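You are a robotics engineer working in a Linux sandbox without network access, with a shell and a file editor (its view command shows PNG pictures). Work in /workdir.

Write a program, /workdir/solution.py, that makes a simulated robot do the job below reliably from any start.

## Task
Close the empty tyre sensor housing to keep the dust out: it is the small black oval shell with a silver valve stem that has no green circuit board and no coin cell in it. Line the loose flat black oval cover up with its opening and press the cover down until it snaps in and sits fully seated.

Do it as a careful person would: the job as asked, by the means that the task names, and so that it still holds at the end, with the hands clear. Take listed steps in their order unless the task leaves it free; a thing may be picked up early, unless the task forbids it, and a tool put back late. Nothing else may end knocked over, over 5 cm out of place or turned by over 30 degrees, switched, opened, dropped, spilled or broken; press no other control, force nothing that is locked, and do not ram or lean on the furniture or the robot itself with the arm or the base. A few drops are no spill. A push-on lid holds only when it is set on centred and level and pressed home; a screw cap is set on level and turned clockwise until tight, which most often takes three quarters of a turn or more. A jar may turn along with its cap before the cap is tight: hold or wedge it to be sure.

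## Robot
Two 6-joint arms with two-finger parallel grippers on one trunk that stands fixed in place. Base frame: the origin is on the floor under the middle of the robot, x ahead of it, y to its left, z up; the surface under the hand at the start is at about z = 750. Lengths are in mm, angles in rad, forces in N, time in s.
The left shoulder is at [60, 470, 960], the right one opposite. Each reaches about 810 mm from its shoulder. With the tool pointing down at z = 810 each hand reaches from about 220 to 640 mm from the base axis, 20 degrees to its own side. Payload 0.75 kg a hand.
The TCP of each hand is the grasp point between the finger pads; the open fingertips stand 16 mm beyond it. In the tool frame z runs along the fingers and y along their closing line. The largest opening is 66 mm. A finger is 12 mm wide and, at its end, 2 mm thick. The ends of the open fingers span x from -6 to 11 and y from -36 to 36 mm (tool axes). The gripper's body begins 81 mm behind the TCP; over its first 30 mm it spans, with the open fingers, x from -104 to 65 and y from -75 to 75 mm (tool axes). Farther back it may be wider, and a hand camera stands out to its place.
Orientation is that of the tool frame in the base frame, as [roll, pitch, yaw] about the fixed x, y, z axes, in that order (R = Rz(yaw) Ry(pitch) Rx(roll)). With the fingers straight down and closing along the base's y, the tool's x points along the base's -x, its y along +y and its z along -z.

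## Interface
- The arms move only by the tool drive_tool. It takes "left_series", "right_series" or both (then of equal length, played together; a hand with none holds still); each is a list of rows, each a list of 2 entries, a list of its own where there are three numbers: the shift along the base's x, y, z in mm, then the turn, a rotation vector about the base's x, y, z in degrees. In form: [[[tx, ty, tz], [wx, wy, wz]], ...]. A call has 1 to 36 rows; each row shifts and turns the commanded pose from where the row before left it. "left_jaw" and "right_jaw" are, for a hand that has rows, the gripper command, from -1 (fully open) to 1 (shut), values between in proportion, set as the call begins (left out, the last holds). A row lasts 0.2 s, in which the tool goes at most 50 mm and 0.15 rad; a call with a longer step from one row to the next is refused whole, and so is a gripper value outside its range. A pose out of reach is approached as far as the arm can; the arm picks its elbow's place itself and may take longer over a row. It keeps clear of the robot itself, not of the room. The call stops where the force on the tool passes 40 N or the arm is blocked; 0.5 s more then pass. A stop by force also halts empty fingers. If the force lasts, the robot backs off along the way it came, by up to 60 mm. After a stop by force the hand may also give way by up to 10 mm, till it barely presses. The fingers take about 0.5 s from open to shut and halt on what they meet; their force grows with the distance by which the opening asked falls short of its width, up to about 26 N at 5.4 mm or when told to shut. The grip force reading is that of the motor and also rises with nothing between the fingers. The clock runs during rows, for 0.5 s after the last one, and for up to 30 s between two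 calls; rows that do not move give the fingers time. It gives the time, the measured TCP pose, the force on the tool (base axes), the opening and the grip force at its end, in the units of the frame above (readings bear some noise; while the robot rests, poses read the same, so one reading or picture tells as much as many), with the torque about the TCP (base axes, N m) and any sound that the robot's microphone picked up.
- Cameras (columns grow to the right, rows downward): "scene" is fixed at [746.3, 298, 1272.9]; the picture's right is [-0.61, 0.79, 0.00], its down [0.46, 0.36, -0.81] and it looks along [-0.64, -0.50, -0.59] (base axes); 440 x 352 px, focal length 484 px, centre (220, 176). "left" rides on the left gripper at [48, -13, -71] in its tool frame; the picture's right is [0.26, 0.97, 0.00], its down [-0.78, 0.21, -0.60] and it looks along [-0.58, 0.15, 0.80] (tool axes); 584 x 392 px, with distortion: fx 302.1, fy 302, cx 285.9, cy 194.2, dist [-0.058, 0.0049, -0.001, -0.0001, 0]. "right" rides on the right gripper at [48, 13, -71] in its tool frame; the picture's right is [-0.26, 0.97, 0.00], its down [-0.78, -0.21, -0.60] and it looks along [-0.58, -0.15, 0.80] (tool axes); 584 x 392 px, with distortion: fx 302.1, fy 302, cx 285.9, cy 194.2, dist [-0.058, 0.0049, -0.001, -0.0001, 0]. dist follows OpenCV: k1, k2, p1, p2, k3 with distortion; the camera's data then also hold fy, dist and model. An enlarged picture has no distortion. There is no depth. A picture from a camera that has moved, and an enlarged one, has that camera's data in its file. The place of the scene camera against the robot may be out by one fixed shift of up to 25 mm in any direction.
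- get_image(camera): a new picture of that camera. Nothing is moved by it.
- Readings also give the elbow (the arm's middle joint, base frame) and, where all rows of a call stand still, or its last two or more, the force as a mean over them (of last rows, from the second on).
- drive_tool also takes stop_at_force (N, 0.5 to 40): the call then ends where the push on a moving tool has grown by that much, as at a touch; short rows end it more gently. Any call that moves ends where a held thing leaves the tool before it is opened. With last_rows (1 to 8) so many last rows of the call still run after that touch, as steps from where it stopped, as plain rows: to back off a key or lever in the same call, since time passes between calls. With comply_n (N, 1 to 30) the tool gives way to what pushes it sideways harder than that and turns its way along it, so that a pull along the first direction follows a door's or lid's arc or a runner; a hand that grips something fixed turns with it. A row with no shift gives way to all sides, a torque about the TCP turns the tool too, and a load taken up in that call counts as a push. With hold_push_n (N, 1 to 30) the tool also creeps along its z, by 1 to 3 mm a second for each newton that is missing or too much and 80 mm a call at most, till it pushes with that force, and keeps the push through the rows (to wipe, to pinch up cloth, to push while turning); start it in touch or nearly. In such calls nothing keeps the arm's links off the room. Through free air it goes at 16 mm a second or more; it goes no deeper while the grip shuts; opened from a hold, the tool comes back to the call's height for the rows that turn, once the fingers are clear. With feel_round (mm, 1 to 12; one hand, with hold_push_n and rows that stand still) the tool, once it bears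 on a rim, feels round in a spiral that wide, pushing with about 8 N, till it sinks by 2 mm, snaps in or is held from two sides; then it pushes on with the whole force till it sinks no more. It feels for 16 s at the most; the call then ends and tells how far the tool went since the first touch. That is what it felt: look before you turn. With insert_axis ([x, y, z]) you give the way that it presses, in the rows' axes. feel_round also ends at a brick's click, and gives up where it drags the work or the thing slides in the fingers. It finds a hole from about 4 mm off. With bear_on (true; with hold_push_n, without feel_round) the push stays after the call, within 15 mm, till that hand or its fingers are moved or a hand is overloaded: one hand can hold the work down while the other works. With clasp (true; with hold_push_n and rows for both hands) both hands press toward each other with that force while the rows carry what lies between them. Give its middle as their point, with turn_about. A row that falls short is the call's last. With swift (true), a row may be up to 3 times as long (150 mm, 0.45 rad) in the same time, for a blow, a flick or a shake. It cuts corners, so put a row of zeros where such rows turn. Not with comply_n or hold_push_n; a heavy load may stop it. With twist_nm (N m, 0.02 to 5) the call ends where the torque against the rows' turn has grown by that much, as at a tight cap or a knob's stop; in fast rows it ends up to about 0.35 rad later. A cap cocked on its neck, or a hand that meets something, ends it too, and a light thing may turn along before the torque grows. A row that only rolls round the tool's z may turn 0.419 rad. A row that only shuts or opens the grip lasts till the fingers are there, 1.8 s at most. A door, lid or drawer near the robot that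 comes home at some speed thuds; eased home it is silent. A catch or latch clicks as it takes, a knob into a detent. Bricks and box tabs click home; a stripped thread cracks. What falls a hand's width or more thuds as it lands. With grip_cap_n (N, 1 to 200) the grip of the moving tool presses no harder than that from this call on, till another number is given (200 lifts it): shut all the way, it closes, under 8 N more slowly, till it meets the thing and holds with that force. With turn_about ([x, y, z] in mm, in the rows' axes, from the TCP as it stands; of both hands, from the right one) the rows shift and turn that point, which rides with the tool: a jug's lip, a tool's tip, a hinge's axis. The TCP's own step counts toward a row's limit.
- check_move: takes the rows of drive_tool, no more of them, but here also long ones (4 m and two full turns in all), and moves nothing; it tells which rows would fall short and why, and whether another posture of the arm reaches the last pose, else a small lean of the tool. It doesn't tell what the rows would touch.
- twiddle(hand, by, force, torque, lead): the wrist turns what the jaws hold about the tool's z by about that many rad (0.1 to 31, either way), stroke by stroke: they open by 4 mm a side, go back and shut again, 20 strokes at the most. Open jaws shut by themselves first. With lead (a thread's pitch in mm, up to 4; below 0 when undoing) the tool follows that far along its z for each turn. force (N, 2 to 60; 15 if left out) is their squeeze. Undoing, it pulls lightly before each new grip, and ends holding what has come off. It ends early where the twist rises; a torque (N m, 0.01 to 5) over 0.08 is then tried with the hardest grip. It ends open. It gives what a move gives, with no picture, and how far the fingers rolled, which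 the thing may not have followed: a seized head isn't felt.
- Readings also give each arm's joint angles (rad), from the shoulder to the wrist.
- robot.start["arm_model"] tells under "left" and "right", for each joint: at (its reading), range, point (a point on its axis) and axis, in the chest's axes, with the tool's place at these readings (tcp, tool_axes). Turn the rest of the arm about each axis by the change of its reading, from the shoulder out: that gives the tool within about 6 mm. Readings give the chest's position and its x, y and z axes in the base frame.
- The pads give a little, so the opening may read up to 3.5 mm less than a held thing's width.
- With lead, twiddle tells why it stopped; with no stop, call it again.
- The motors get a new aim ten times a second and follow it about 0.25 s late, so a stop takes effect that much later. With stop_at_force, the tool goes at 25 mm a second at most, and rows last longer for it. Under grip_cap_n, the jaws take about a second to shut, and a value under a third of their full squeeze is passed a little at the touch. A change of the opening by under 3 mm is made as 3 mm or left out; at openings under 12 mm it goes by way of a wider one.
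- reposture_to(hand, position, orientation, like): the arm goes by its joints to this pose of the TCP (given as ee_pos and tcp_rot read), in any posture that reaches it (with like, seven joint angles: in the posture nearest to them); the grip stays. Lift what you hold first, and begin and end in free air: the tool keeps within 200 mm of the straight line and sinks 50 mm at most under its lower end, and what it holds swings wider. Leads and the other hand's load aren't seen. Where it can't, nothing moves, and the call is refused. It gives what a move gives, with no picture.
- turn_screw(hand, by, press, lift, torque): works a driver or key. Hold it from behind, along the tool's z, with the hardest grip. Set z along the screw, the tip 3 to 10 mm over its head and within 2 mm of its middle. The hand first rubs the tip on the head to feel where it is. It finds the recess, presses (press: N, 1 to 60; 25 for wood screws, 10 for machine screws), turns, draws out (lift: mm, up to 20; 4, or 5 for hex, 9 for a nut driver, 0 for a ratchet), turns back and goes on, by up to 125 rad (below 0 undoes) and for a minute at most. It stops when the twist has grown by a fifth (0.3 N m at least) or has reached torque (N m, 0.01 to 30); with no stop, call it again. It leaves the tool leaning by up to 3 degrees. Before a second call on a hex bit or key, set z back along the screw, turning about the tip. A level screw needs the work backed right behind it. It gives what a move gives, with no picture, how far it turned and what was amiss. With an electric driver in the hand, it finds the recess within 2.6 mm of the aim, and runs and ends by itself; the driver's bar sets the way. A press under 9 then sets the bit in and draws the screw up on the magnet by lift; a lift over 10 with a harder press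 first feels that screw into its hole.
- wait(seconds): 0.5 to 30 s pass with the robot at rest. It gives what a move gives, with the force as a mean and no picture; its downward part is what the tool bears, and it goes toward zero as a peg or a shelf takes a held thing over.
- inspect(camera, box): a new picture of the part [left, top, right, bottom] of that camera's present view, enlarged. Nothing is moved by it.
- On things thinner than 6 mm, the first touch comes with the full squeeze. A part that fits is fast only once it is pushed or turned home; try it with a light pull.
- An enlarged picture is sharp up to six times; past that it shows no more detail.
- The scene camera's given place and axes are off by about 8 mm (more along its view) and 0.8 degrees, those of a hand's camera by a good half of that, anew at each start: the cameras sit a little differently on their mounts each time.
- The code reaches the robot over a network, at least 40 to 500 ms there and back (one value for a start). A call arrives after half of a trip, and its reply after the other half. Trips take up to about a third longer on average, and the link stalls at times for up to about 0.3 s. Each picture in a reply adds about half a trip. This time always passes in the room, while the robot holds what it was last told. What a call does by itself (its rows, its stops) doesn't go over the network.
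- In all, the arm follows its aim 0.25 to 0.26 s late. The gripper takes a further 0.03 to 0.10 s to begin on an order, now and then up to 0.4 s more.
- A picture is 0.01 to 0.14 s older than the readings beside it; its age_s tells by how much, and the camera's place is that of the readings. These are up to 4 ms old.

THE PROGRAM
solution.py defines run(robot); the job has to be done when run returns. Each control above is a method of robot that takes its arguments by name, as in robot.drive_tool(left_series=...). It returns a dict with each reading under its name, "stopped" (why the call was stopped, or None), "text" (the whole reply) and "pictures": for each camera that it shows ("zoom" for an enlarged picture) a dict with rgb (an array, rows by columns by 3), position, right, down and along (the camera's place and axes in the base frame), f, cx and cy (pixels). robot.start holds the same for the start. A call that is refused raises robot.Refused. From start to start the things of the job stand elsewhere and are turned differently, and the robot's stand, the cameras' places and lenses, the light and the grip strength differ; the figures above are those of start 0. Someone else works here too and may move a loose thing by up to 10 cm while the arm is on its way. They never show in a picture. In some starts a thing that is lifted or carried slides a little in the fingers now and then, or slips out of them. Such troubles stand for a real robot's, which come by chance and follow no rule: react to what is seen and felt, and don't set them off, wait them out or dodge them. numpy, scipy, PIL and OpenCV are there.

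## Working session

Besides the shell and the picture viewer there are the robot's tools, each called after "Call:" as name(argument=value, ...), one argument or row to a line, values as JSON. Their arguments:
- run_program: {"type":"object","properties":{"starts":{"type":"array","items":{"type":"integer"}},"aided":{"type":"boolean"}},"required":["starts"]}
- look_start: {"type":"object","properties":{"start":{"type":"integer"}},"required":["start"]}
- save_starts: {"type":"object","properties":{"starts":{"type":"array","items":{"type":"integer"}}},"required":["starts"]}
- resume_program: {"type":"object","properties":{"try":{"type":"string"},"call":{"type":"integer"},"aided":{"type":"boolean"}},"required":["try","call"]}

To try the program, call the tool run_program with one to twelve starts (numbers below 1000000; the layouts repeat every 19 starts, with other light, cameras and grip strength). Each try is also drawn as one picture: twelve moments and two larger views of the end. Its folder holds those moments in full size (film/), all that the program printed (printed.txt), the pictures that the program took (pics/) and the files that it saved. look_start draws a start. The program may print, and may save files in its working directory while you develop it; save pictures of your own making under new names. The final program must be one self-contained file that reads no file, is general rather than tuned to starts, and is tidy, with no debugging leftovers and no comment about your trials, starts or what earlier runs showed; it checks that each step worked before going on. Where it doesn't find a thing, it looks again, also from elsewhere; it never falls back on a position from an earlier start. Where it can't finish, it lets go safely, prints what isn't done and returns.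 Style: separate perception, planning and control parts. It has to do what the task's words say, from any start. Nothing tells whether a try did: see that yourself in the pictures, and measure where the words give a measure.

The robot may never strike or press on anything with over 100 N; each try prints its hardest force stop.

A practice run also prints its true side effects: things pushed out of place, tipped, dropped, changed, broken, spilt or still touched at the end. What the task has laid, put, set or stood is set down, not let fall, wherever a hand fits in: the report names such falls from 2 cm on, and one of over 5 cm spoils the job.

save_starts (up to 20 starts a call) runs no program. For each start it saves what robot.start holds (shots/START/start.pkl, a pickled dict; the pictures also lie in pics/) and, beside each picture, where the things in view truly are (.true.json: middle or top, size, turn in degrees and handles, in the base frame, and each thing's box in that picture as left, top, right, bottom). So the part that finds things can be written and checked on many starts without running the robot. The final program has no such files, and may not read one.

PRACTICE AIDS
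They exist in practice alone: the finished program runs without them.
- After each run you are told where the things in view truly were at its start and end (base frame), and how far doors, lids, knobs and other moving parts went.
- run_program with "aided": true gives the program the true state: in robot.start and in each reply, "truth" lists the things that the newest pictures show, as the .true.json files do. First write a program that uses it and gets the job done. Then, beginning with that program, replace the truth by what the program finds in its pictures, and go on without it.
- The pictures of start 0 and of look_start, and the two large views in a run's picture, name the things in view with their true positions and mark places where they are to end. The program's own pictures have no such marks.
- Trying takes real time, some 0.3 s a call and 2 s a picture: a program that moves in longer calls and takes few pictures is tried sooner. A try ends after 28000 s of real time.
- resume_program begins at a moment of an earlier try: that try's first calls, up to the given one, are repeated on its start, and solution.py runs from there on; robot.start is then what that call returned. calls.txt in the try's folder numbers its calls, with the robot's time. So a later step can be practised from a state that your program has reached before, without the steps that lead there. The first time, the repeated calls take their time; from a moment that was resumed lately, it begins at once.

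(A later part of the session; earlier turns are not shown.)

Call:
run_program(
  starts=[500,501,502,503,504,505,506,507,508,509,510,511],
)

```text
start 500: the program ran to its end; ended at 108 s after 94 calls; force stops 0; side effects: none; picture: runs/073_start500/film.png
truly, at the start (base frame, mm): empty sensor housing middle [364.0, -33.0, 763.0], turned 93.0 degrees; spares box lid middle [620.0, 226.0, 898.0], turned to -0.0 degrees (shut 0.0, open 150.0); sensor cover middle [400.0, 150.0, 751.0], turned -90.0 degrees; spares box middle [622.0, 234.0, 825.0], turned -21.0 degrees; valve nut middle [351.0, -31.0, 764.0], turned to 0.0 degrees (shut 0.0, open 720.0); thread spool middle [664.0, 218.0, 774.0], turned -90.0 degrees; nail brush middle [490.0, 480.0, 767.0], turned -115.0 degrees; zip bag flap middle [626.0, -6.0, 752.0], turned to -0.0 degrees (shut 0.0, open 120.0); zip bag middle [637.0, -20.0, 753.0], turned -90.0 degrees; old coin cell middle [696.0, 37.0, 755.0], turned -83.0 degrees; old coin cell middle [600.0, -106.0, 753.0], turned -77.0 degrees; sensor board middle [606.0, -131.0, 753.0], turned -77.0 degrees; new coin cell middle [649.0, -35.0, 753.0], turned 28.0 degrees; open tyre sensor middle [716.0, 26.0, 763.0], turned -83.0 degrees; sensor board middle [699.0, 12.0, 755.0], turned -83.0 degrees; valve nut middle [730.0, 22.0, 765.0], turned to 0.0 degrees (shut 0.0, open 720.0)
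truly, at the end (base frame, mm): empty sensor housing middle [353.0, -18.0, 763.0], turned 93.0 degrees; bare sensor board middle [522.0, -497.0, 753.0], turned -95.0 degrees; tester button middle [550.0, -543.0, 774.0], slid to -0.0 (shut 0.0, open 2.0); spares box lid middle [620.0, 226.0, 898.0], turned to -0.0 degrees (shut 0.0, open 150.0); new coin cell middle [511.0, -602.0, 753.0], turned -50.0 degrees; spares box middle [622.0, 234.0, 825.0], turned -21.0 degrees; valve nut middle [340.0, -16.0, 764.0], turned to 0.0 degrees (shut 0.0, open 720.0); sensor cover middle [372.0, -17.0, 761.0], turned -88.0 degrees; sponge middle [565.0, 620.0, 766.0]; cell tester middle [600.0, -535.0, 764.0], turned -90.0 degrees; reader switch middle [559.0, -630.0, 777.0], slid to 0.0 (shut 0.0, open 12.0)
truly, parts that move: spares box lid turns from 0 (shut) to 150 (open) degrees: -0 at the start, -0 to -0 on the way, -0 at the end; valve nut turns from 0 (shut) to 720 (open) degrees: 0 at the start, 0 to 0 on the way, 0 at the end; zip bag flap turns from 0 (shut) to 120 (open) degrees: -0 at the start, -0 to -0 on the way, -0 at the end; valve nut turns from 0 (shut) to 720 (open) degrees: 0 at the start, 0 to 0 on the way, 0 at the end; valve nut turns from 0 (shut) to 720 (open) degrees: 0 at the start, 0 to 0 on the way, 0 at the end; zip bag flap turns from 0 (shut) to 120 (open) degrees: -0 at the start, -0 to -0 on the way, -0 at the end; zip bag flap turns from 0 (shut) to 120 (open) degrees: -0 at the start, -0 to -0 on the way, -0 at the end; lamp switch slides from 0 (shut) to 12 (open) mm: 12 at the start, 12 to 12 on the way, 12 at the end

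start 501: the program ran to its end; ended at 276 s after 215 calls; force stops 0; side effects: none; picture: runs/073_start501/film.png
truly, at the start (base frame, mm): empty sensor housing middle [482.0, -4.0, 763.0], turned 31.0 degrees; valve nut middle [478.0, 9.0, 764.0], turned to 0.0 degrees (shut 0.0, open 720.0); sensor cover middle [450.0, 100.0, 751.0], turned -90.0 degrees; spares box lid middle [670.0, 176.0, 898.0], turned to -0.0 degrees (shut 0.0, open 150.0); old coin cell middle [650.0, -156.0, 753.0], turned -77.0 degrees; sensor board middle [656.0, -180.0, 753.0], turned -77.0 degrees; spares box middle [672.0, 185.0, 825.0], turned -21.0 degrees; zip bag flap middle [676.0, -56.0, 752.0], turned to -0.0 degrees (shut 0.0, open 120.0); nail brush middle [540.0, 430.0, 767.0], turned -115.0 degrees; zip bag middle [687.0, -70.0, 753.0], turned -90.0 degrees; new coin cell middle [699.0, -84.0, 753.0], turned 28.0 degrees; zip bag flap middle [716.0, -157.0, 752.0], turned to -0.0 degrees (shut 0.0, open 120.0); zip bag middle [725.0, -171.0, 753.0], turned -90.0 degrees; new coin cell middle [734.0, -137.0, 755.0], turned -65.0 degrees; new coin cell middle [738.0, -184.0, 753.0], turned -132.0 degrees; zip bag middle [749.0, -123.0, 755.0], turned -90.0 degrees
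truly, at the end (base frame, mm): empty sensor housing middle [485.0, 5.0, 763.0], turned 24.0 degrees; bare sensor board middle [572.0, -547.0, 753.0], turned -95.0 degrees; tester button middle [600.0, -593.0, 774.0], slid to -0.0 (shut 0.0, open 2.0)
truly, parts that move: valve nut turns from 0 (shut) to 720 (open) degrees: 0 at the start, 0 to 0 on the way, 0 at the end; spares box lid turns from 0 (shut) to 150 (open) degrees: -0 at the start, -0 to -0 on the way, -0 at the end; zip bag flap turns from 0 (shut) to 120 (open) degrees: -0 at the start, -0 to -0 on the way, -0 at the end; zip bag flap turns from 0 (shut) to 120 (open) degrees: -0 at the start, -0 to -0 on the way, -0 at the end; zip bag flap turns from 0 (shut) to 120 (open) degrees: -0 at the start, -0 to -0 on the way, -0 at the end; lamp switch slides from 0 (shut) to 12 (open) mm: 12 at the start, 12 to 12 on the way, 12 at the end; tester button slides from 0 (shut) to 2 (open) mm: -0 at the start, -0 to -0 on the way, -0 at the end; valve nut turns from 0 (shut) to 720 (open) degrees: 0 at the start, 0 to 0 on the way, 0 at the end
Setback: the housing is not where it was.
Setback: the left arm stopped in row 6 (left hand): the held thing left the tool; the commanded pose is now the measured one.

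start 502: the program ran to its end; ended at 152 s after 126 calls; force stops 0; side effects: none; picture: runs/073_start502/film.png
truly, at the start (base frame, mm): empty sensor housing middle [342.0, -159.0, 763.0], turned 59.0 degrees; sensor cover middle [400.0, 50.0, 751.0], turned -90.0 degrees; spares box lid middle [620.0, 126.0, 898.0], turned to -0.0 degrees (shut 0.0, open 150.0); spares box middle [622.0, 134.0, 825.0], turned -21.0 degrees; valve nut middle [332.0, -150.0, 764.0], turned to 0.0 degrees (shut 0.0, open 720.0); nail brush middle [490.0, 380.0, 767.0], turned -115.0 degrees; zip bag flap middle [626.0, -106.0, 752.0], turned to -0.0 degrees (shut 0.0, open 120.0); zip bag middle [637.0, -120.0, 753.0], turned -90.0 degrees; old coin cell middle [600.0, -206.0, 753.0], turned -77.0 degrees; sensor board middle [606.0, -231.0, 753.0], turned -77.0 degrees; new coin cell middle [649.0, -135.0, 753.0], turned 28.0 degrees; open tyre sensor middle [716.0, -74.0, 763.0], turned -83.0 degrees; sensor board middle [699.0, -88.0, 755.0], turned -83.0 degrees; valve nut middle [730.0, -78.0, 765.0], turned to 0.0 degrees (shut 0.0, open 720.0); zip bag flap middle [666.0, -207.0, 752.0], turned to -0.0 degrees (shut 0.0, open 120.0); sensor board middle [738.0, -98.0, 753.0], turned -175.0 degrees
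truly, at the end (base frame, mm): empty sensor housing middle [342.0, -159.0, 763.0], turned 59.0 degrees; nail brush middle [490.0, 380.0, 767.0], turned -115.0 degrees; sensor cover middle [358.0, -169.0, 761.0], turned -121.0 degrees; valve nut middle [332.0, -149.0, 764.0], turned to 0.0 degrees (shut 0.0, open 720.0); sponge middle [565.0, 520.0, 766.0]; marker pen middle [490.0, 630.0, 759.0], turned -15.0 degrees; bare sensor board middle [522.0, -597.0, 753.0], turned -95.0 degrees; sensor board middle [606.0, -231.0, 753.0], turned -77.0 degrees; old coin cell middle [600.0, -206.0, 753.0], turned -77.0 degrees
truly, parts that move: spares box lid turns from 0 (shut) to 150 (open) degrees: -0 at the start, -0 to -0 on the way, -0 at the end; valve nut turns from 0 (shut) to 720 (open) degrees: 0 at the start, 0 to 0 on the way, 0 at the end; zip bag flap turns from 0 (shut) to 120 (open) degrees: -0 at the start, -0 to -0 on the way, -0 at the end; valve nut turns from 0 (shut) to 720 (open) degrees: 0 at the start, 0 to 0 on the way, 0 at the end; zip bag flap turns from 0 (shut) to 120 (open) degrees: -0 at the start, -0 to -0 on the way, -0 at the end; valve nut turns from 0 (shut) to 720 (open) degrees: 0 at the start, 0 to 0 on the way, 0 at the end; lamp switch slides from 0 (shut) to 12 (open) mm: 12 at the start, 12 to 12 on the way, 12 at the end; zip bag flap turns from 0 (shut) to 120 (open) degrees: -0 at the start, -0 to -0 on the way, -0 at the end

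start 503: the program ran to its end; ended at 155 s after 126 calls; force stops 0; side effects: none; picture: runs/073_start503/film.png
truly, at the start (base frame, mm): empty sensor housing middle [376.0, -121.0, 763.0], turned -171.0 degrees; valve nut middle [375.0, -134.0, 764.0], turned to 0.0 degrees (shut 0.0, open 720.0); sensor cover middle [400.0, 150.0, 751.0], turned -90.0 degrees; spares box lid middle [620.0, 226.0, 898.0], turned to -0.0 degrees (shut 0.0, open 150.0); spares box middle [622.0, 234.0, 825.0], turned -21.0 degrees; sensor board middle [606.0, -131.0, 753.0], turned -77.0 degrees; old coin cell middle [600.0, -106.0, 753.0], turned -77.0 degrees; thread spool middle [664.0, 218.0, 774.0], turned -90.0 degrees; zip bag flap middle [666.0, -107.0, 752.0], turned to -0.0 degrees (shut 0.0, open 120.0); new coin cell middle [649.0, -35.0, 753.0], turned 28.0 degrees; zip bag middle [675.0, -121.0, 753.0], turned -90.0 degrees; new coin cell middle [688.0, -134.0, 753.0], turned -132.0 degrees; nail brush middle [490.0, 480.0, 767.0], turned -115.0 degrees; new coin cell middle [684.0, -87.0, 755.0], turned -66.0 degrees; zip bag middle [699.0, -73.0, 755.0], turned -90.0 degrees; zip bag flap middle [710.0, -61.0, 755.0], turned to -0.0 degrees (shut 0.0, open 120.0)
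truly, at the end (base frame, mm): empty sensor housing middle [376.0, -121.0, 763.0], turned -171.0 degrees; valve nut middle [375.0, -134.0, 764.0], turned to 0.0 degrees (shut 0.0, open 720.0); bare sensor board middle [522.0, -497.0, 753.0], turned -95.0 degrees; sensor cover middle [373.0, -102.0, 761.0], turned -171.0 degrees; tester button middle [550.0, -543.0, 774.0], slid to -0.0 (shut 0.0, open 2.0); new coin cell middle [511.0, -602.0, 753.0], turned -50.0 degrees; spares box lid middle [620.0, 226.0, 898.0], turned to -0.0 degrees (shut 0.0, open 150.0); spares box middle [622.0, 234.0, 825.0], turned -21.0 degrees; cell tester middle [600.0, -535.0, 764.0], turned -90.0 degrees; reader switch middle [559.0, -630.0, 777.0], slid to 0.0 (shut 0.0, open 12.0)
truly, parts that move: valve nut turns from 0 (shut) to 720 (open) degrees: 0 at the start, 0 to 0 on the way, 0 at the end; spares box lid turns from 0 (shut) to 150 (open) degrees: -0 at the start, -0 to -0 on the way, -0 at the end; zip bag flap turns from 0 (shut) to 120 (open) degrees: -0 at the start, -0 to -0 on the way, -0 at the end; zip bag flap turns from 0 (shut) to 120 (open) degrees: -0 at the start, -0 to -0 on the way, -0 at the end; lamp switch slides from 0 (shut) to 12 (open) mm: 12 at the start, 12 to 12 on the way, 12 at the end; tester button slides from 0 (shut) to 2 (open) mm: -0 at the start, -0 to -0 on the way, -0 at the end; reader switch slides from 0 (shut) to 12 (open) mm: 0 at the start, 0 to 0 on the way, 0 at the end; zip bag flap turns from 0 (shut) to 120 (open) degrees: -0 at the start, -0 to -0 on the way, -0 at the end

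start 504: the program ran to its end; ended at 93 s after 75 calls; force stops 0; side effects: none; picture: runs/073_start504/film.png
truly, at the start (base frame, mm): empty sensor housing middle [334.0, 29.0, 763.0], turned -104.0 degrees; valve nut middle [345.0, 23.0, 764.0], turned to 0.0 degrees (shut 0.0, open 720.0); spares box lid middle [620.0, 176.0, 898.0], turned to -0.0 degrees (shut 0.0, open 150.0); sensor cover middle [400.0, 100.0, 751.0], turned -90.0 degrees; spares box middle [622.0, 184.0, 825.0], turned -21.0 degrees; nail brush middle [490.0, 430.0, 767.0], turned -115.0 degrees; thread spool middle [664.0, 168.0, 774.0], turned -90.0 degrees; old coin cell middle [600.0, -156.0, 753.0], turned -77.0 degrees; zip bag flap middle [626.0, -56.0, 752.0], turned to -0.0 degrees (shut 0.0, open 120.0); sensor board middle [606.0, -181.0, 753.0], turned -77.0 degrees; zip bag middle [637.0, -70.0, 753.0], turned -90.0 degrees; new coin cell middle [649.0, -85.0, 753.0], turned 28.0 degrees; zip bag flap middle [666.0, -157.0, 752.0], turned to -0.0 degrees (shut 0.0, open 120.0); new coin cell middle [684.0, -137.0, 755.0], turned -66.0 degrees; old coin cell middle [696.0, -13.0, 755.0], turned -83.0 degrees; sensor board middle [699.0, -38.0, 755.0], turned -83.0 degrees
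truly, at the end (base frame, mm): empty sensor housing middle [335.0, 27.0, 763.0], turned -104.0 degrees; bare sensor board middle [522.0, -547.0, 753.0], turned -95.0 degrees; sensor cover middle [316.0, 31.0, 761.0], turned -104.0 degrees; spares box lid middle [620.0, 176.0, 898.0], turned to -0.0 degrees (shut 0.0, open 150.0); valve nut middle [347.0, 21.0, 764.0], turned to 0.0 degrees (shut 0.0, open 720.0); marker pen middle [490.0, 680.0, 759.0], turned -15.0 degrees; spares box middle [622.0, 184.0, 825.0], turned -21.0 degrees
truly, parts that move: valve nut turns from 0 (shut) to 720 (open) degrees: 0 at the start, 0 to 0 on the way, 0 at the end; spares box lid turns from 0 (shut) to 150 (open) degrees: -0 at the start, -0 to -0 on the way, -0 at the end; zip bag flap turns from 0 (shut) to 120 (open) degrees: -0 at the start, -0 to -0 on the way, -0 at the end; zip bag flap turns from 0 (shut) to 120 (open) degrees: -0 at the start, -0 to -0 on the way, -0 at the end; lamp switch slides from 0 (shut) to 12 (open) mm: 12 at the start, 12 to 12 on the way, 12 at the end; valve nut turns from 0 (shut) to 720 (open) degrees: 0 at the start, 0 to 0 on the way, 0 at the end; valve nut turns from 0 (shut) to 720 (open) degrees: 0 at the start, 0 to 0 on the way, 0 at the end; zip bag flap turns from 0 (shut) to 120 (open) degrees: -0 at the start, -0 to -0 on the way, -0 at the end

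start 505: the program ran to its end; ended at 297 s after 195 calls; force stops 0; side effects: none; picture: runs/073_start505/film.png
truly, at the start (base frame, mm): empty sensor housing middle [523.0, -104.0, 763.0], turned 123.0 degrees; sensor cover middle [400.0, 100.0, 751.0], turned -90.0 degrees; valve nut middle [510.0, -108.0, 764.0], turned to 0.0 degrees (shut 0.0, open 720.0); spares box lid middle [620.0, 176.0, 898.0], turned to -0.0 degrees (shut 0.0, open 150.0); spares box middle [622.0, 184.0, 825.0], turned -21.0 degrees; old coin cell middle [600.0, -156.0, 753.0], turned -77.0 degrees; sensor board middle [606.0, -181.0, 753.0], turned -77.0 degrees; zip bag flap middle [626.0, -56.0, 752.0], turned to -0.0 degrees (shut 0.0, open 120.0); thread spool middle [664.0, 168.0, 774.0], turned -90.0 degrees; zip bag middle [637.0, -70.0, 753.0], turned -90.0 degrees; new coin cell middle [649.0, -85.0, 753.0], turned 28.0 degrees; nail brush middle [490.0, 430.0, 767.0], turned -115.0 degrees; zip bag flap middle [666.0, -157.0, 752.0], turned to -0.0 degrees (shut 0.0, open 120.0); zip bag middle [675.0, -171.0, 753.0], turned -90.0 degrees; new coin cell middle [684.0, -137.0, 755.0], turned -66.0 degrees; new coin cell middle [688.0, -184.0, 753.0], turned -132.0 degrees
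truly, at the end (base frame, mm): empty sensor housing middle [531.0, -86.0, 763.0], turned 134.0 degrees; nail brush middle [490.0, 430.0, 767.0], turned -115.0 degrees; bare sensor board middle [522.0, -547.0, 753.0], turned -95.0 degrees; tester button middle [550.0, -593.0, 774.0], slid to -0.0 (shut 0.0, open 2.0); sponge middle [565.0, 570.0, 766.0]; spares box lid middle [620.0, 176.0, 898.0], turned to -0.0 degrees (shut 0.0, open 150.0); new coin cell middle [511.0, -652.0, 753.0], turned -50.0 degrees; valve nut middle [520.0, -92.0, 764.0], turned to 0.0 degrees (shut 0.0, open 720.0); spares box middle [622.0, 184.0, 825.0], turned -21.0 degrees
truly, parts that move: valve nut turns from 0 (shut) to 720 (open) degrees: 0 at the start, 0 to 0 on the way, 0 at the end; spares box lid turns from 0 (shut) to 150 (open) degrees: -0 at the start, -0 to -0 on the way, -0 at the end; zip bag flap turns from 0 (shut) to 120 (open) degrees: -0 at the start, -0 to -0 on the way, -0 at the end; zip bag flap turns from 0 (shut) to 120 (open) degrees: -0 at the start, -0 to -0 on the way, -0 at the end; lamp switch slides from 0 (shut) to 12 (open) mm: 12 at the start, 12 to 12 on the way, 12 at the end; tester button slides from 0 (shut) to 2 (open) mm: -0 at the start, -0 to -0 on the way, -0 at the end; zip bag flap turns from 0 (shut) to 120 (open) degrees: -0 at the start, -0 to -0 on the way, -0 at the end; zip bag flap turns from 0 (shut) to 120 (open) degrees: -0 at the start, -0 to -0 on the way, -0 at the end
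Setback: the housing is not where it was.

start 506: the program ran to its end; ended at 506 s after 329 calls; force stops 0; side effects: none; picture: runs/073_start506/film.png
truly, at the start (base frame, mm): empty sensor housing middle [462.0, 0.0, 763.0], turned -20.0 degrees; sensor cover middle [450.0, 100.0, 751.0], turned -90.0 degrees; valve nut middle [469.0, 11.0, 764.0], turned to 0.0 degrees (shut 0.0, open 720.0); spares box lid middle [670.0, 176.0, 898.0], turned to -0.0 degrees (shut 0.0, open 150.0); spares box middle [672.0, 184.0, 825.0], turned -21.0 degrees
truly, at the end (base frame, mm): empty sensor housing middle [442.0, -18.0, 763.0], turned -19.0 degrees; lamp switch middle [333.0, 586.0, 786.0], slid to 12.0 (shut 0.0, open 12.0); nail brush middle [540.0, 430.0, 767.0], turned -115.0 degrees; bare sensor board middle [572.0, -547.0, 753.0], turned -95.0 degrees; sensor cover middle [436.0, -36.0, 761.0], turned 161.0 degrees; tester button middle [600.0, -593.0, 774.0], slid to -0.0 (shut 0.0, open 2.0)
truly, parts that move: valve nut turns from 0 (shut) to 720 (open) degrees: 0 at the start, 0 to 0 on the way, 0 at the end; spares box lid turns from 0 (shut) to 150 (open) degrees: -0 at the start, -0 to -0 on the way, -0 at the end; lamp switch slides from 0 (shut) to 12 (open) mm: 12 at the start, 12 to 12 on the way, 12 at the end; tester button slides from 0 (shut) to 2 (open) mm: -0 at the start, -0 to -0 on the way, -0 at the end; zip bag flap turns from 0 (shut) to 120 (open) degrees: -0 at the start, -0 to -0 on the way, -0 at the end; zip bag flap turns from 0 (shut) to 120 (open) degrees: -0 at the start, -0 to -0 on the way, -0 at the end; zip bag flap turns from 0 (shut) to 120 (open) degrees: -0 at the start, -0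 to -0 on the way, -0 at the end; valve nut turns from 0 (shut) to 720 (open) degrees: 0 at the start, 0 to 0 on the way, 0 at the end
Setback: the cover lies askew on the housing.

start 507: the program ran to its end; ended at 157 s after 137 calls; force stops 0; side effects: none; picture: runs/073_start507/film.png
truly, at the start (base frame, mm): empty sensor housing middle [458.0, 34.0, 763.0], turned 42.0 degrees; spares box lid middle [620.0, 226.0, 898.0], turned to -0.0 degrees (shut 0.0, open 150.0); spares box middle [622.0, 234.0, 825.0], turned -21.0 degrees; sensor cover middle [400.0, 150.0, 751.0], turned -90.0 degrees; valve nut middle [452.0, 46.0, 764.0], turned to 0.0 degrees (shut 0.0, open 720.0); nail brush middle [490.0, 480.0, 767.0], turned -115.0 degrees; thread spool middle [664.0, 218.0, 774.0], turned -90.0 degrees; old coin cell middle [600.0, -106.0, 753.0], turned -77.0 degrees; sensor board middle [606.0, -131.0, 753.0], turned -77.0 degrees; zip bag flap middle [626.0, -6.0, 752.0], turned to -0.0 degrees (shut 0.0, open 120.0); zip bag middle [637.0, -20.0, 753.0], turned -90.0 degrees; new coin cell middle [649.0, -35.0, 753.0], turned 28.0 degrees; zip bag flap middle [666.0, -107.0, 752.0], turned to -0.0 degrees (shut 0.0, open 120.0); sponge middle [565.0, 620.0, 766.0]; zip bag middle [675.0, -121.0, 753.0], turned -90.0 degrees; new coin cell middle [684.0, -87.0, 755.0], turned -66.0 degrees
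truly, at the end (base frame, mm): empty sensor housing middle [467.0, 35.0, 763.0], turned 58.0 degrees; bare sensor board middle [522.0, -497.0, 753.0], turned -95.0 degrees; tester button middle [550.0, -543.0, 774.0], slid to -0.0 (shut 0.0, open 2.0); new coin cell middle [511.0, -602.0, 753.0], turned -50.0 degrees; spares box lid middle [620.0, 226.0, 898.0], turned to -0.0 degrees (shut 0.0, open 150.0); spares box middle [622.0, 234.0, 825.0], turned -21.0 degrees; cell tester middle [600.0, -535.0, 764.0], turned -90.0 degrees; reader switch middle [559.0, -630.0, 777.0], slid to 0.0 (shut 0.0, open 12.0); valve nut middle [458.0, 45.0, 764.0], turned to 0.0 degrees (shut 0.0, open 720.0); sponge middle [565.0, 620.0, 766.0]
truly, parts that move: spares box lid turns from 0 (shut) to 150 (open) degrees: -0 at the start, -0 to -0 on the way, -0 at the end; valve nut turns from 0 (shut) to 720 (open) degrees: 0 at the start, 0 to 0 on the way, 0 at the end; zip bag flap turns from 0 (shut) to 120 (open) degrees: -0 at the start, -0 to -0 on the way, -0 at the end; zip bag flap turns from 0 (shut) to 120 (open) degrees: -0 at the start, -0 to -0 on the way, -0 at the end; lamp switch slides from 0 (shut) to 12 (open) mm: 12 at the start, 12 to 12 on the way, 12 at the end; tester button slides from 0 (shut) to 2 (open) mm: -0 at the start, -0 to -0 on the way, -0 at the end; reader switch slides from 0 (shut) to 12 (open) mm: 0 at the start, 0 to 0 on the way, 0 at the end; valve nut turns from 0 (shut) to 720 (open) degrees: 0 at the start, 0 to 0 on the way, 0 at the end
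Setback: the housing is not where it was.

start 508: the program ran to its end; ended at 140 s after 112 calls; force stops 0; side effects: none; picture: runs/073_start508/film.png
truly, at the start (base frame, mm): empty sensor housing middle [423.0, -122.0, 763.0], turned -167.0 degrees; sensor cover middle [400.0, 100.0, 751.0], turned -90.0 degrees; valve nut middle [423.0, -135.0, 764.0], turned to 0.0 degrees (shut 0.0, open 720.0); spares box lid middle [620.0, 176.0, 898.0], turned to -0.0 degrees (shut 0.0, open 150.0); spares box middle [622.0, 184.0, 825.0], turned -21.0 degrees; old coin cell middle [600.0, -156.0, 753.0], turned -77.0 degrees; sensor board middle [606.0, -181.0, 753.0], turned -77.0 degrees; nail brush middle [490.0, 430.0, 767.0], turned -115.0 degrees; zip bag flap middle [626.0, -56.0, 752.0], turned to -0.0 degrees (shut 0.0, open 120.0); zip bag middle [637.0, -70.0, 753.0], turned -90.0 degrees; new coin cell middle [649.0, -85.0, 753.0], turned 28.0 degrees; zip bag flap middle [666.0, -157.0, 752.0], turned to -0.0 degrees (shut 0.0, open 120.0); zip bag middle [675.0, -171.0, 753.0], turned -90.0 degrees; new coin cell middle [684.0, -137.0, 755.0], turned -66.0 degrees; new coin cell middle [688.0, -184.0, 753.0], turned -132.0 degrees; zip bag middle [699.0, -123.0, 755.0], turned -90.0 degrees
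truly, at the end (base frame, mm): empty sensor housing middle [424.0, -121.0, 763.0], turned -167.0 degrees; valve nut middle [424.0, -134.0, 764.0], turned to 0.0 degrees (shut 0.0, open 720.0); sensor cover middle [420.0, -102.0, 761.0], turned -167.0 degrees; bare sensor board middle [522.0, -547.0, 753.0], turned -95.0 degrees; sponge middle [565.0, 570.0, 766.0]; spares box lid middle [620.0, 176.0, 898.0], turned to -0.0 degrees (shut 0.0, open 150.0); new coin cell middle [511.0, -652.0, 753.0], turned -50.0 degrees; spares box middle [622.0, 184.0, 825.0], turned -21.0 degrees
truly, parts that move: valve nut turns from 0 (shut) to 720 (open) degrees: 0 at the start, 0 to 0 on the way, 0 at the end; spares box lid turns from 0 (shut) to 150 (open) degrees: -0 at the start, -0 to -0 on the way, -0 at the end; zip bag flap turns from 0 (shut) to 120 (open) degrees: -0 at the start, -0 to -0 on the way, -0 at the end; zip bag flap turns from 0 (shut) to 120 (open) degrees: -0 at the start, -0 to -0 on the way, -0 at the end; lamp switch slides from 0 (shut) to 12 (open) mm: 12 at the start, 12 to 12 on the way, 12 at the end; tester button slides from 0 (shut) to 2 (open) mm: -0 at the start, -0 to -0 on the way, -0 at the end; zip bag flap turns from 0 (shut) to 120 (open) degrees: -0 at the start, -0 to -0 on the way, -0 at the end; zip bag flap turns from 0 (shut) to 120 (open) degrees: -0 at the start, -0 to -0 on the way, -0 at the end

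start 509: the program ran to its end; ended at 184 s after 125 calls; force stops 0; side effects: none; picture: runs/073_start509/film.png
truly, at the start (base frame, mm): empty sensor housing middle [512.0, -93.0, 763.0], turned -15.0 degrees; sensor cover middle [400.0, 100.0, 751.0], turned -90.0 degrees; spares box lid middle [620.0, 176.0, 898.0], turned to -0.0 degrees (shut 0.0, open 150.0); spares box middle [622.0, 185.0, 825.0], turned -21.0 degrees; valve nut middle [518.0, -81.0, 764.0], turned to 0.0 degrees (shut 0.0, open 720.0); nail brush middle [490.0, 430.0, 767.0], turned -115.0 degrees; old coin cell middle [600.0, -156.0, 753.0], turned -77.0 degrees; sensor board middle [606.0, -180.0, 753.0], turned -77.0 degrees; zip bag flap middle [626.0, -56.0, 752.0], turned to -0.0 degrees (shut 0.0, open 120.0); zip bag middle [637.0, -70.0, 753.0], turned -90.0 degrees; new coin cell middle [649.0, -84.0, 753.0], turned 28.0 degrees; old coin cell middle [696.0, -13.0, 755.0], turned -83.0 degrees; zip bag flap middle [666.0, -157.0, 752.0], turned to -0.0 degrees (shut 0.0, open 120.0); open tyre sensor middle [716.0, -23.0, 763.0], turned -83.0 degrees; sensor board middle [699.0, -38.0, 755.0], turned -83.0 degrees; zip bag middle [675.0, -171.0, 753.0], turned -90.0 degrees
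truly, at the end (base frame, mm): empty sensor housing middle [513.0, -92.0, 763.0], turned -15.0 degrees; lamp switch middle [283.0, 586.0, 786.0], slid to 12.0 (shut 0.0, open 12.0); nail brush middle [490.0, 430.0, 767.0], turned -115.0 degrees; bare sensor board middle [522.0, -547.0, 753.0], turned -95.0 degrees; tester button middle [550.0, -593.0, 774.0], slid to -0.0 (shut 0.0, open 2.0); sponge middle [565.0, 570.0, 766.0]; sensor cover middle [508.0, -111.0, 761.0], turned 165.0 degrees; spares box lid middle [620.0, 176.0, 898.0], turned to -0.0 degrees (shut 0.0, open 150.0); marker pen middle [490.0, 680.0, 759.0], turned -15.0 degrees; spares box middle [622.0, 185.0, 825.0], turned -21.0 degrees; valve nut middle [520.0, -80.0, 764.0], turned to 0.0 degrees (shut 0.0, open 720.0)
truly, parts that move: spares box lid turns from 0 (shut) to 150 (open) degrees: -0 at the start, -0 to -0 on the way, -0 at the end; valve nut turns from 0 (shut) to 720 (open) degrees: 0 at the start, 0 to 0 on the way, 0 at the end; zip bag flap turns from 0 (shut) to 120 (open) degrees: -0 at the start, -0 to -0 on the way, -0 at the end; zip bag flap turns from 0 (shut) to 120 (open) degrees: -0 at the start, -0 to -0 on the way, -0 at the end; lamp switch slides from 0 (shut) to 12 (open) mm: 12 at the start, 12 to 12 on the way, 12 at the end; tester button slides from 0 (shut) to 2 (open) mm: -0 at the start, -0 to -0 on the way, -0 at the end; zip bag flap turns from 0 (shut) to 120 (open) degrees: -0 at the start, -0 to -0 on the way, -0 at the end; zip bag flap turns from 0 (shut) to 120 (open) degrees: -0 at the start, -0 to -0 on the way, -0 at the end

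start 510: the program ran to its end; ended at 117 s after 106 calls; force stops 0; side effects: none; picture: runs/073_start510/film.png
truly, at the start (base frame, mm): empty sensor housing middle [370.0, -152.0, 763.0], turned -121.0 degrees; sensor cover middle [400.0, 50.0, 751.0], turned -90.0 degrees; spares box lid middle [620.0, 126.0, 898.0], turned to -0.0 degrees (shut 0.0, open 150.0); valve nut middle [380.0, -162.0, 764.0], turned to 0.0 degrees (shut 0.0, open 720.0); spares box middle [622.0, 134.0, 825.0], turned -21.0 degrees; thread spool middle [664.0, 118.0, 774.0], turned -90.0 degrees; old coin cell middle [600.0, -206.0, 753.0], turned -77.0 degrees; sensor board middle [606.0, -231.0, 753.0], turned -77.0 degrees; nail brush middle [490.0, 380.0, 767.0], turned -115.0 degrees; zip bag flap middle [626.0, -106.0, 752.0], turned to -0.0 degrees (shut 0.0, open 120.0); zip bag middle [637.0, -120.0, 753.0], turned -90.0 degrees; new coin cell middle [649.0, -135.0, 753.0], turned 28.0 degrees; zip bag flap middle [666.0, -207.0, 752.0], turned to -0.0 degrees (shut 0.0, open 120.0); new coin cell middle [684.0, -187.0, 755.0], turned -66.0 degrees; zip bag middle [675.0, -221.0, 753.0], turned -90.0 degrees; zip bag middle [699.0, -173.0, 755.0], turned -90.0 degrees
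truly, at the end (base frame, mm): empty sensor housing middle [370.0, -152.0, 763.0], turned -121.0 degrees; valve nut middle [380.0, -161.0, 764.0], turned to 0.0 degrees (shut 0.0, open 720.0); sensor cover middle [354.0, -142.0, 761.0], turned -120.0 degrees; sponge middle [565.0, 520.0, 766.0]; marker pen middle [490.0, 630.0, 759.0], turned -15.0 degrees; bare sensor board middle [522.0, -597.0, 753.0], turned -95.0 degrees; sensor board middle [606.0, -231.0, 753.0], turned -77.0 degrees; old coin cell middle [600.0, -206.0, 753.0], turned -77.0 degrees
truly, parts that move: spares box lid turns from 0 (shut) to 150 (open) degrees: -0 at the start, -0 to -0 on the way, -0 at the end; valve nut turns from 0 (shut) to 720 (open) degrees: 0 at the start, 0 to 0 on the way, 0 at the end; zip bag flap turns from 0 (shut) to 120 (open) degrees: -0 at the start, -0 to -0 on the way, -0 at the end; zip bag flap turns from 0 (shut) to 120 (open) degrees: -0 at the start, -0 to -0 on the way, -0 at the end; lamp switch slides from 0 (shut) to 12 (open) mm: 12 at the start, 12 to 12 on the way, 12 at the end; tester button slides from 0 (shut) to 2 (open) mm: -0 at the start, -0 to -0 on the way, -0 at the end; zip bag flap turns from 0 (shut) to 120 (open) degrees: -0 at the start, -0 to -0 on the way, -0 at the end

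start 511: the program ran to its end; ended at 191 s after 161 calls; force stops 0; side effects: none; picture: runs/073_start511/film.png
truly, at the start (base frame, mm): empty sensor housing middle [452.0, -104.0, 763.0], turned 148.0 degrees; valve nut middle [442.0, -114.0, 764.0], turned to 0.0 degrees (shut 0.0, open 720.0); sensor cover middle [450.0, 100.0, 751.0], turned -90.0 degrees; spares box lid middle [670.0, 176.0, 898.0], turned to -0.0 degrees (shut 0.0, open 150.0); spares box middle [672.0, 184.0, 825.0], turned -21.0 degrees; thread spool middle [714.0, 168.0, 774.0], turned -90.0 degrees; old coin cell middle [650.0, -156.0, 753.0], turned -77.0 degrees
truly, at the end (base frame, mm): empty sensor housing middle [453.0, -103.0, 763.0], turned 148.0 degrees; valve nut middle [443.0, -113.0, 764.0], turned to 0.0 degrees (shut 0.0, open 720.0); sensor cover middle [463.0, -87.0, 761.0], turned 149.0 degrees; bare sensor board middle [572.0, -547.0, 753.0], turned -95.0 degrees
truly, parts that move: valve nut turns from 0 (shut) to 720 (open) degrees: 0 at the start, 0 to 0 on the way, 0 at the end; spares box lid turns from 0 (shut) to 150 (open) degrees: -0 at the start, -0 to -0 on the way, -0 at the end; lamp switch slides from 0 (shut) to 12 (open) mm: 12 at the start, 12 to 12 on the way, 12 at the end; zip bag flap turns from 0 (shut) to 120 (open) degrees: -0 at the start, -0 to -0 on the way, -0 at the end; zip bag flap turns from 0 (shut) to 120 (open) degrees: -0 at the start, -0 to -0 on the way, -0 at the end; valve nut turns from 0 (shut) to 720 (open) degrees: 0 at the start, 0 to 0 on the way, 0 at the end; zip bag flap turns from 0 (shut) to 120 (open) degrees: -0 at the start, -0 to -0 on the way, -0 at the end; valve nut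 turns from 0 (shut) to 720 (open) degrees: 0 at the start, 0 to 0 on the way, 0 at the end
Setback: the left arm stopped in row 6 (left hand): the held thing left the tool; the commanded pose is now the measured one.
```

```bash
cd /workdir && for s in 501 505 507 506; do echo == $s; cat runs/073_start$s/printed.txt; ls runs/073_start$s/ runs/073_start$s/film; done; cat mp.py; python3 mp.py 073.501:-1 073.505:-1 073.507:-1 073.506:-1
```

```text
== 501
Setback: the housing is not where it was.
Setback: the left arm stopped in row 6 (left hand): the held thing left the tool; the commanded pose is now the measured one.
runs/073_start501/:
calls.txt
film
film.png
pics
printed.txt
solution.py

runs/073_start501/film:
00_0s.png
01_17s.png
02_34s.png
03_59s.png
04_80s.png
05_97s.png
06_118s.png
07_139s.png
08_164s.png
09_206s.png
10_242s.png
11_276s.png
== 505
Setback: the housing is not where it was.
runs/073_start505/:
calls.txt
film
film.png
pics
printed.txt
solution.py

runs/073_start505/film:
00_0s.png
01_19s.png
02_41s.png
03_65s.png
04_83s.png
05_101s.png
06_121s.png
07_144s.png
08_171s.png
09_215s.png
10_256s.png
11_297s.png
== 507
Setback: the housing is not where it was.
runs/073_start507/:
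calls.txt
film
film.png
pics
printed.txt
solution.py

runs/073_start507/film:
00_0s.png
01_14s.png
02_31s.png
03_43s.png
04_54s.png
05_66s.png
06_83s.png
07_94s.png
08_106s.png
09_119s.png
10_142s.png
11_157s.png
== 506
Setback: the cover lies askew on the housing.
runs/073_start506/:
calls.txt
film
film.png
pics
printed.txt
solution.py

runs/073_start506/film:
00_0s.png
01_29s.png
02_51s.png
03_77s.png
04_106s.png
05_134s.png
06_177s.png
07_221s.png
08_274s.png
09_342s.png
10_423s.png
11_506s.png
import sys,cv2,numpy as np,glob
o=[]
for a in sys.argv[1:]:
    d,ns=a.split(':')
    r,s=d.split('.')
    for n in ns.split(','):
        fs=sorted(glob.glob(f'runs/{r}_start{s}/pics/*.png'))
        f=fs[int(n)] if n.startswith('-') else glob.glob(f'runs/{r}_start{s}/pics/{int(n):03d}_*.png')[0]
        im=cv2.imread(f);im=(255*(im/255.)**0.6).astype(np.uint8)
        k=min(420/im.shape[1],300/im.shape[0]);im=cv2.resize(im,None,fx=k,fy=k,interpolation=cv2.INTER_AREA)
        c=np.zeros((300,420,3),np.uint8);c[:im.shape[0],:im.shape[1]]=im[:300,:420]
        cv2.putText(c,s+' '+f.split('/')[-1],(4,14),0,.5,(0,255,255),1);o.append(c)
while len(o)%3:o.append(np.zeros_like(o[0]))
cv2.imwrite('v/a.png',np.vstack([np.hstack(o[i:i+3]) for i in range(0,len(o),3)]))
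```

View /workdir/v/a.png

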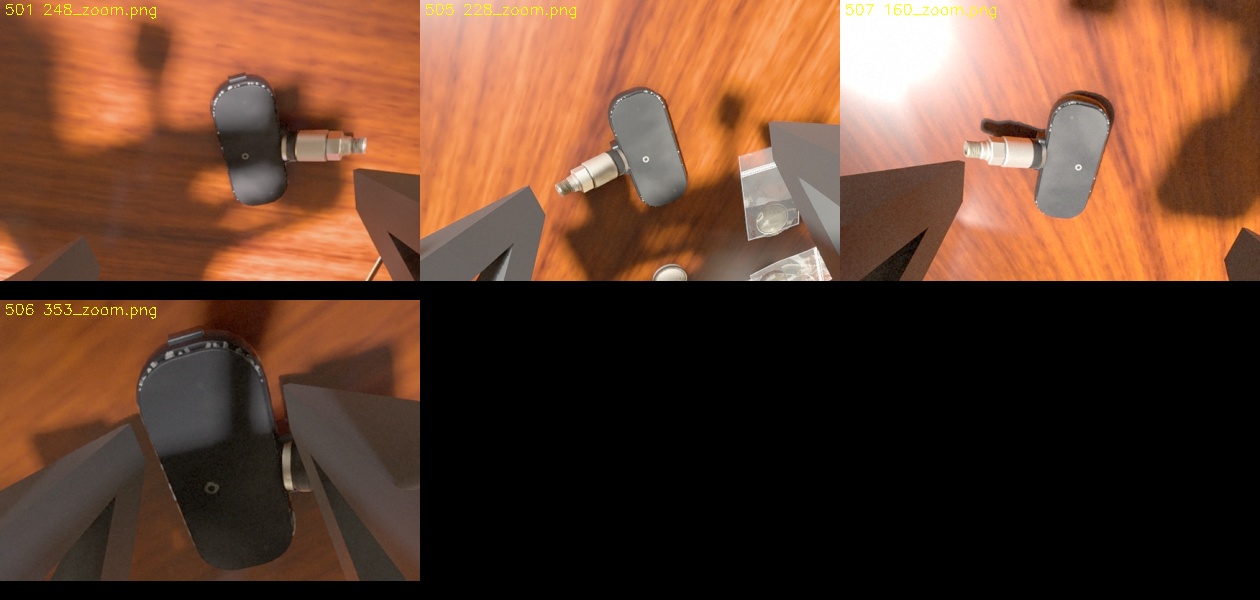

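```bash
cd /workdir && for s in 500 501 502 503 504 505 506 507 508 509 510 511; do echo "== $s $(grep -ci 'snap\|click' runs/073_start$s/calls.txt)"; done; head -c 600 runs/073_start506/calls.txt; echo; tail -70 runs/073_start506/calls.txt | cut -c1-170
```

```text
== 500 0
== 501 0
== 502 0
== 503 0
== 504 0
== 505 0
== 506 0
== 507 0
== 508 0
== 509 0
== 510 0
== 511 0
1 1.0 s reposture_to
2 3.8 s drive_tool
3 4.2 s get_image
4 6.2 s reposture_to
5 9.2 s drive_tool
6 9.8 s get_image
7 13.7 s drive_tool
8 14.2 s get_image
9 15.0 s inspect
10 15.9 s inspect
11 16.8 s inspect
12 17.7 s inspect
13 18.5 s inspect
14 21.7 s drive_tool
15 24.6 s drive_tool
16 25.1 s get_image
17 25.9 s inspect
18 28.9 s drive_tool
19 29.6 s inspect
20 32.0 s drive_tool
21 32.4 s inspect
22 34.5 s drive_tool
23 34.9 s inspect
24 36.8 s drive_tool
25 38.2 s drive_tool
26 39.8 s drive_tool
27 41.1 s drive_tool
28 42.6 s drive_tool
29 45.5 s drive_tool
30 49.7 s drive_tool
31 51.3 s dr
260 400.0 s get_image
261 400.8 s inspect
262 401.6 s inspect
263 404.5 s drive_tool
264 405.0 s inspect
265 409.8 s drive_tool
266 410.3 s inspect
267 412.3 s drive_tool
268 412.8 s inspect
269 414.7 s drive_tool
270 415.2 s inspect
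271 417.1 s drive_tool
272 418.5 s drive_tool
273 420.1 s drive_tool
274 421.7 s drive_tool
275 423.4 s drive_tool
276 424.9 s drive_tool
277 425.4 s inspect
278 427.0 s drive_tool
279 430.0 s drive_tool
280 430.5 s inspect
281 433.0 s drive_tool
282 434.4 s drive_tool
283 435.7 s drive_tool
284 437.1 s drive_tool
285 438.8 s drive_tool
286 440.1 s reposture_to
287 440.7 s inspect
288 442.9 s drive_tool
289 447.1 s drive_tool
290 447.6 s inspect
291 449.6 s drive_tool
292 450.0 s inspect
293 450.7 s inspect
294 452.7 s drive_tool
295 453.3 s inspect
296 455.1 s drive_tool
297 455.6 s inspect
298 457.2 s drive_tool
299 458.9 s drive_tool
300 460.4 s drive_tool
301 462.0 s drive_tool
302 463.6 s drive_tool
303 465.2 s drive_tool
304 466.9 s drive_tool
305 468.5 s drive_tool
306 470.0 s drive_tool
307 470.6 s inspect
308 472.2 s drive_tool
309 473.6 s drive_tool
310 474.1 s inspect
311 475.9 s drive_tool
312 477.5 s drive_tool
313 478.9 s drive_tool
314 480.3 s drive_tool
315 481.9 s drive_tool
316 483.6 s drive_tool
317 485.0 s drive_tool
318 487.9 s drive_tool
319 489.3 s drive_tool
320 490.8 s drive_tool
321 492.1 s drive_tool
322 493.5 s drive_tool
323 494.8 s drive_tool
324 496.4 s drive_tool
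325 497.7 s reposture_to
326 499.1 s drive_tool
327 500.4 s drive_tool
328 502.2 s drive_tool
329 505.8 s drive_tool
```

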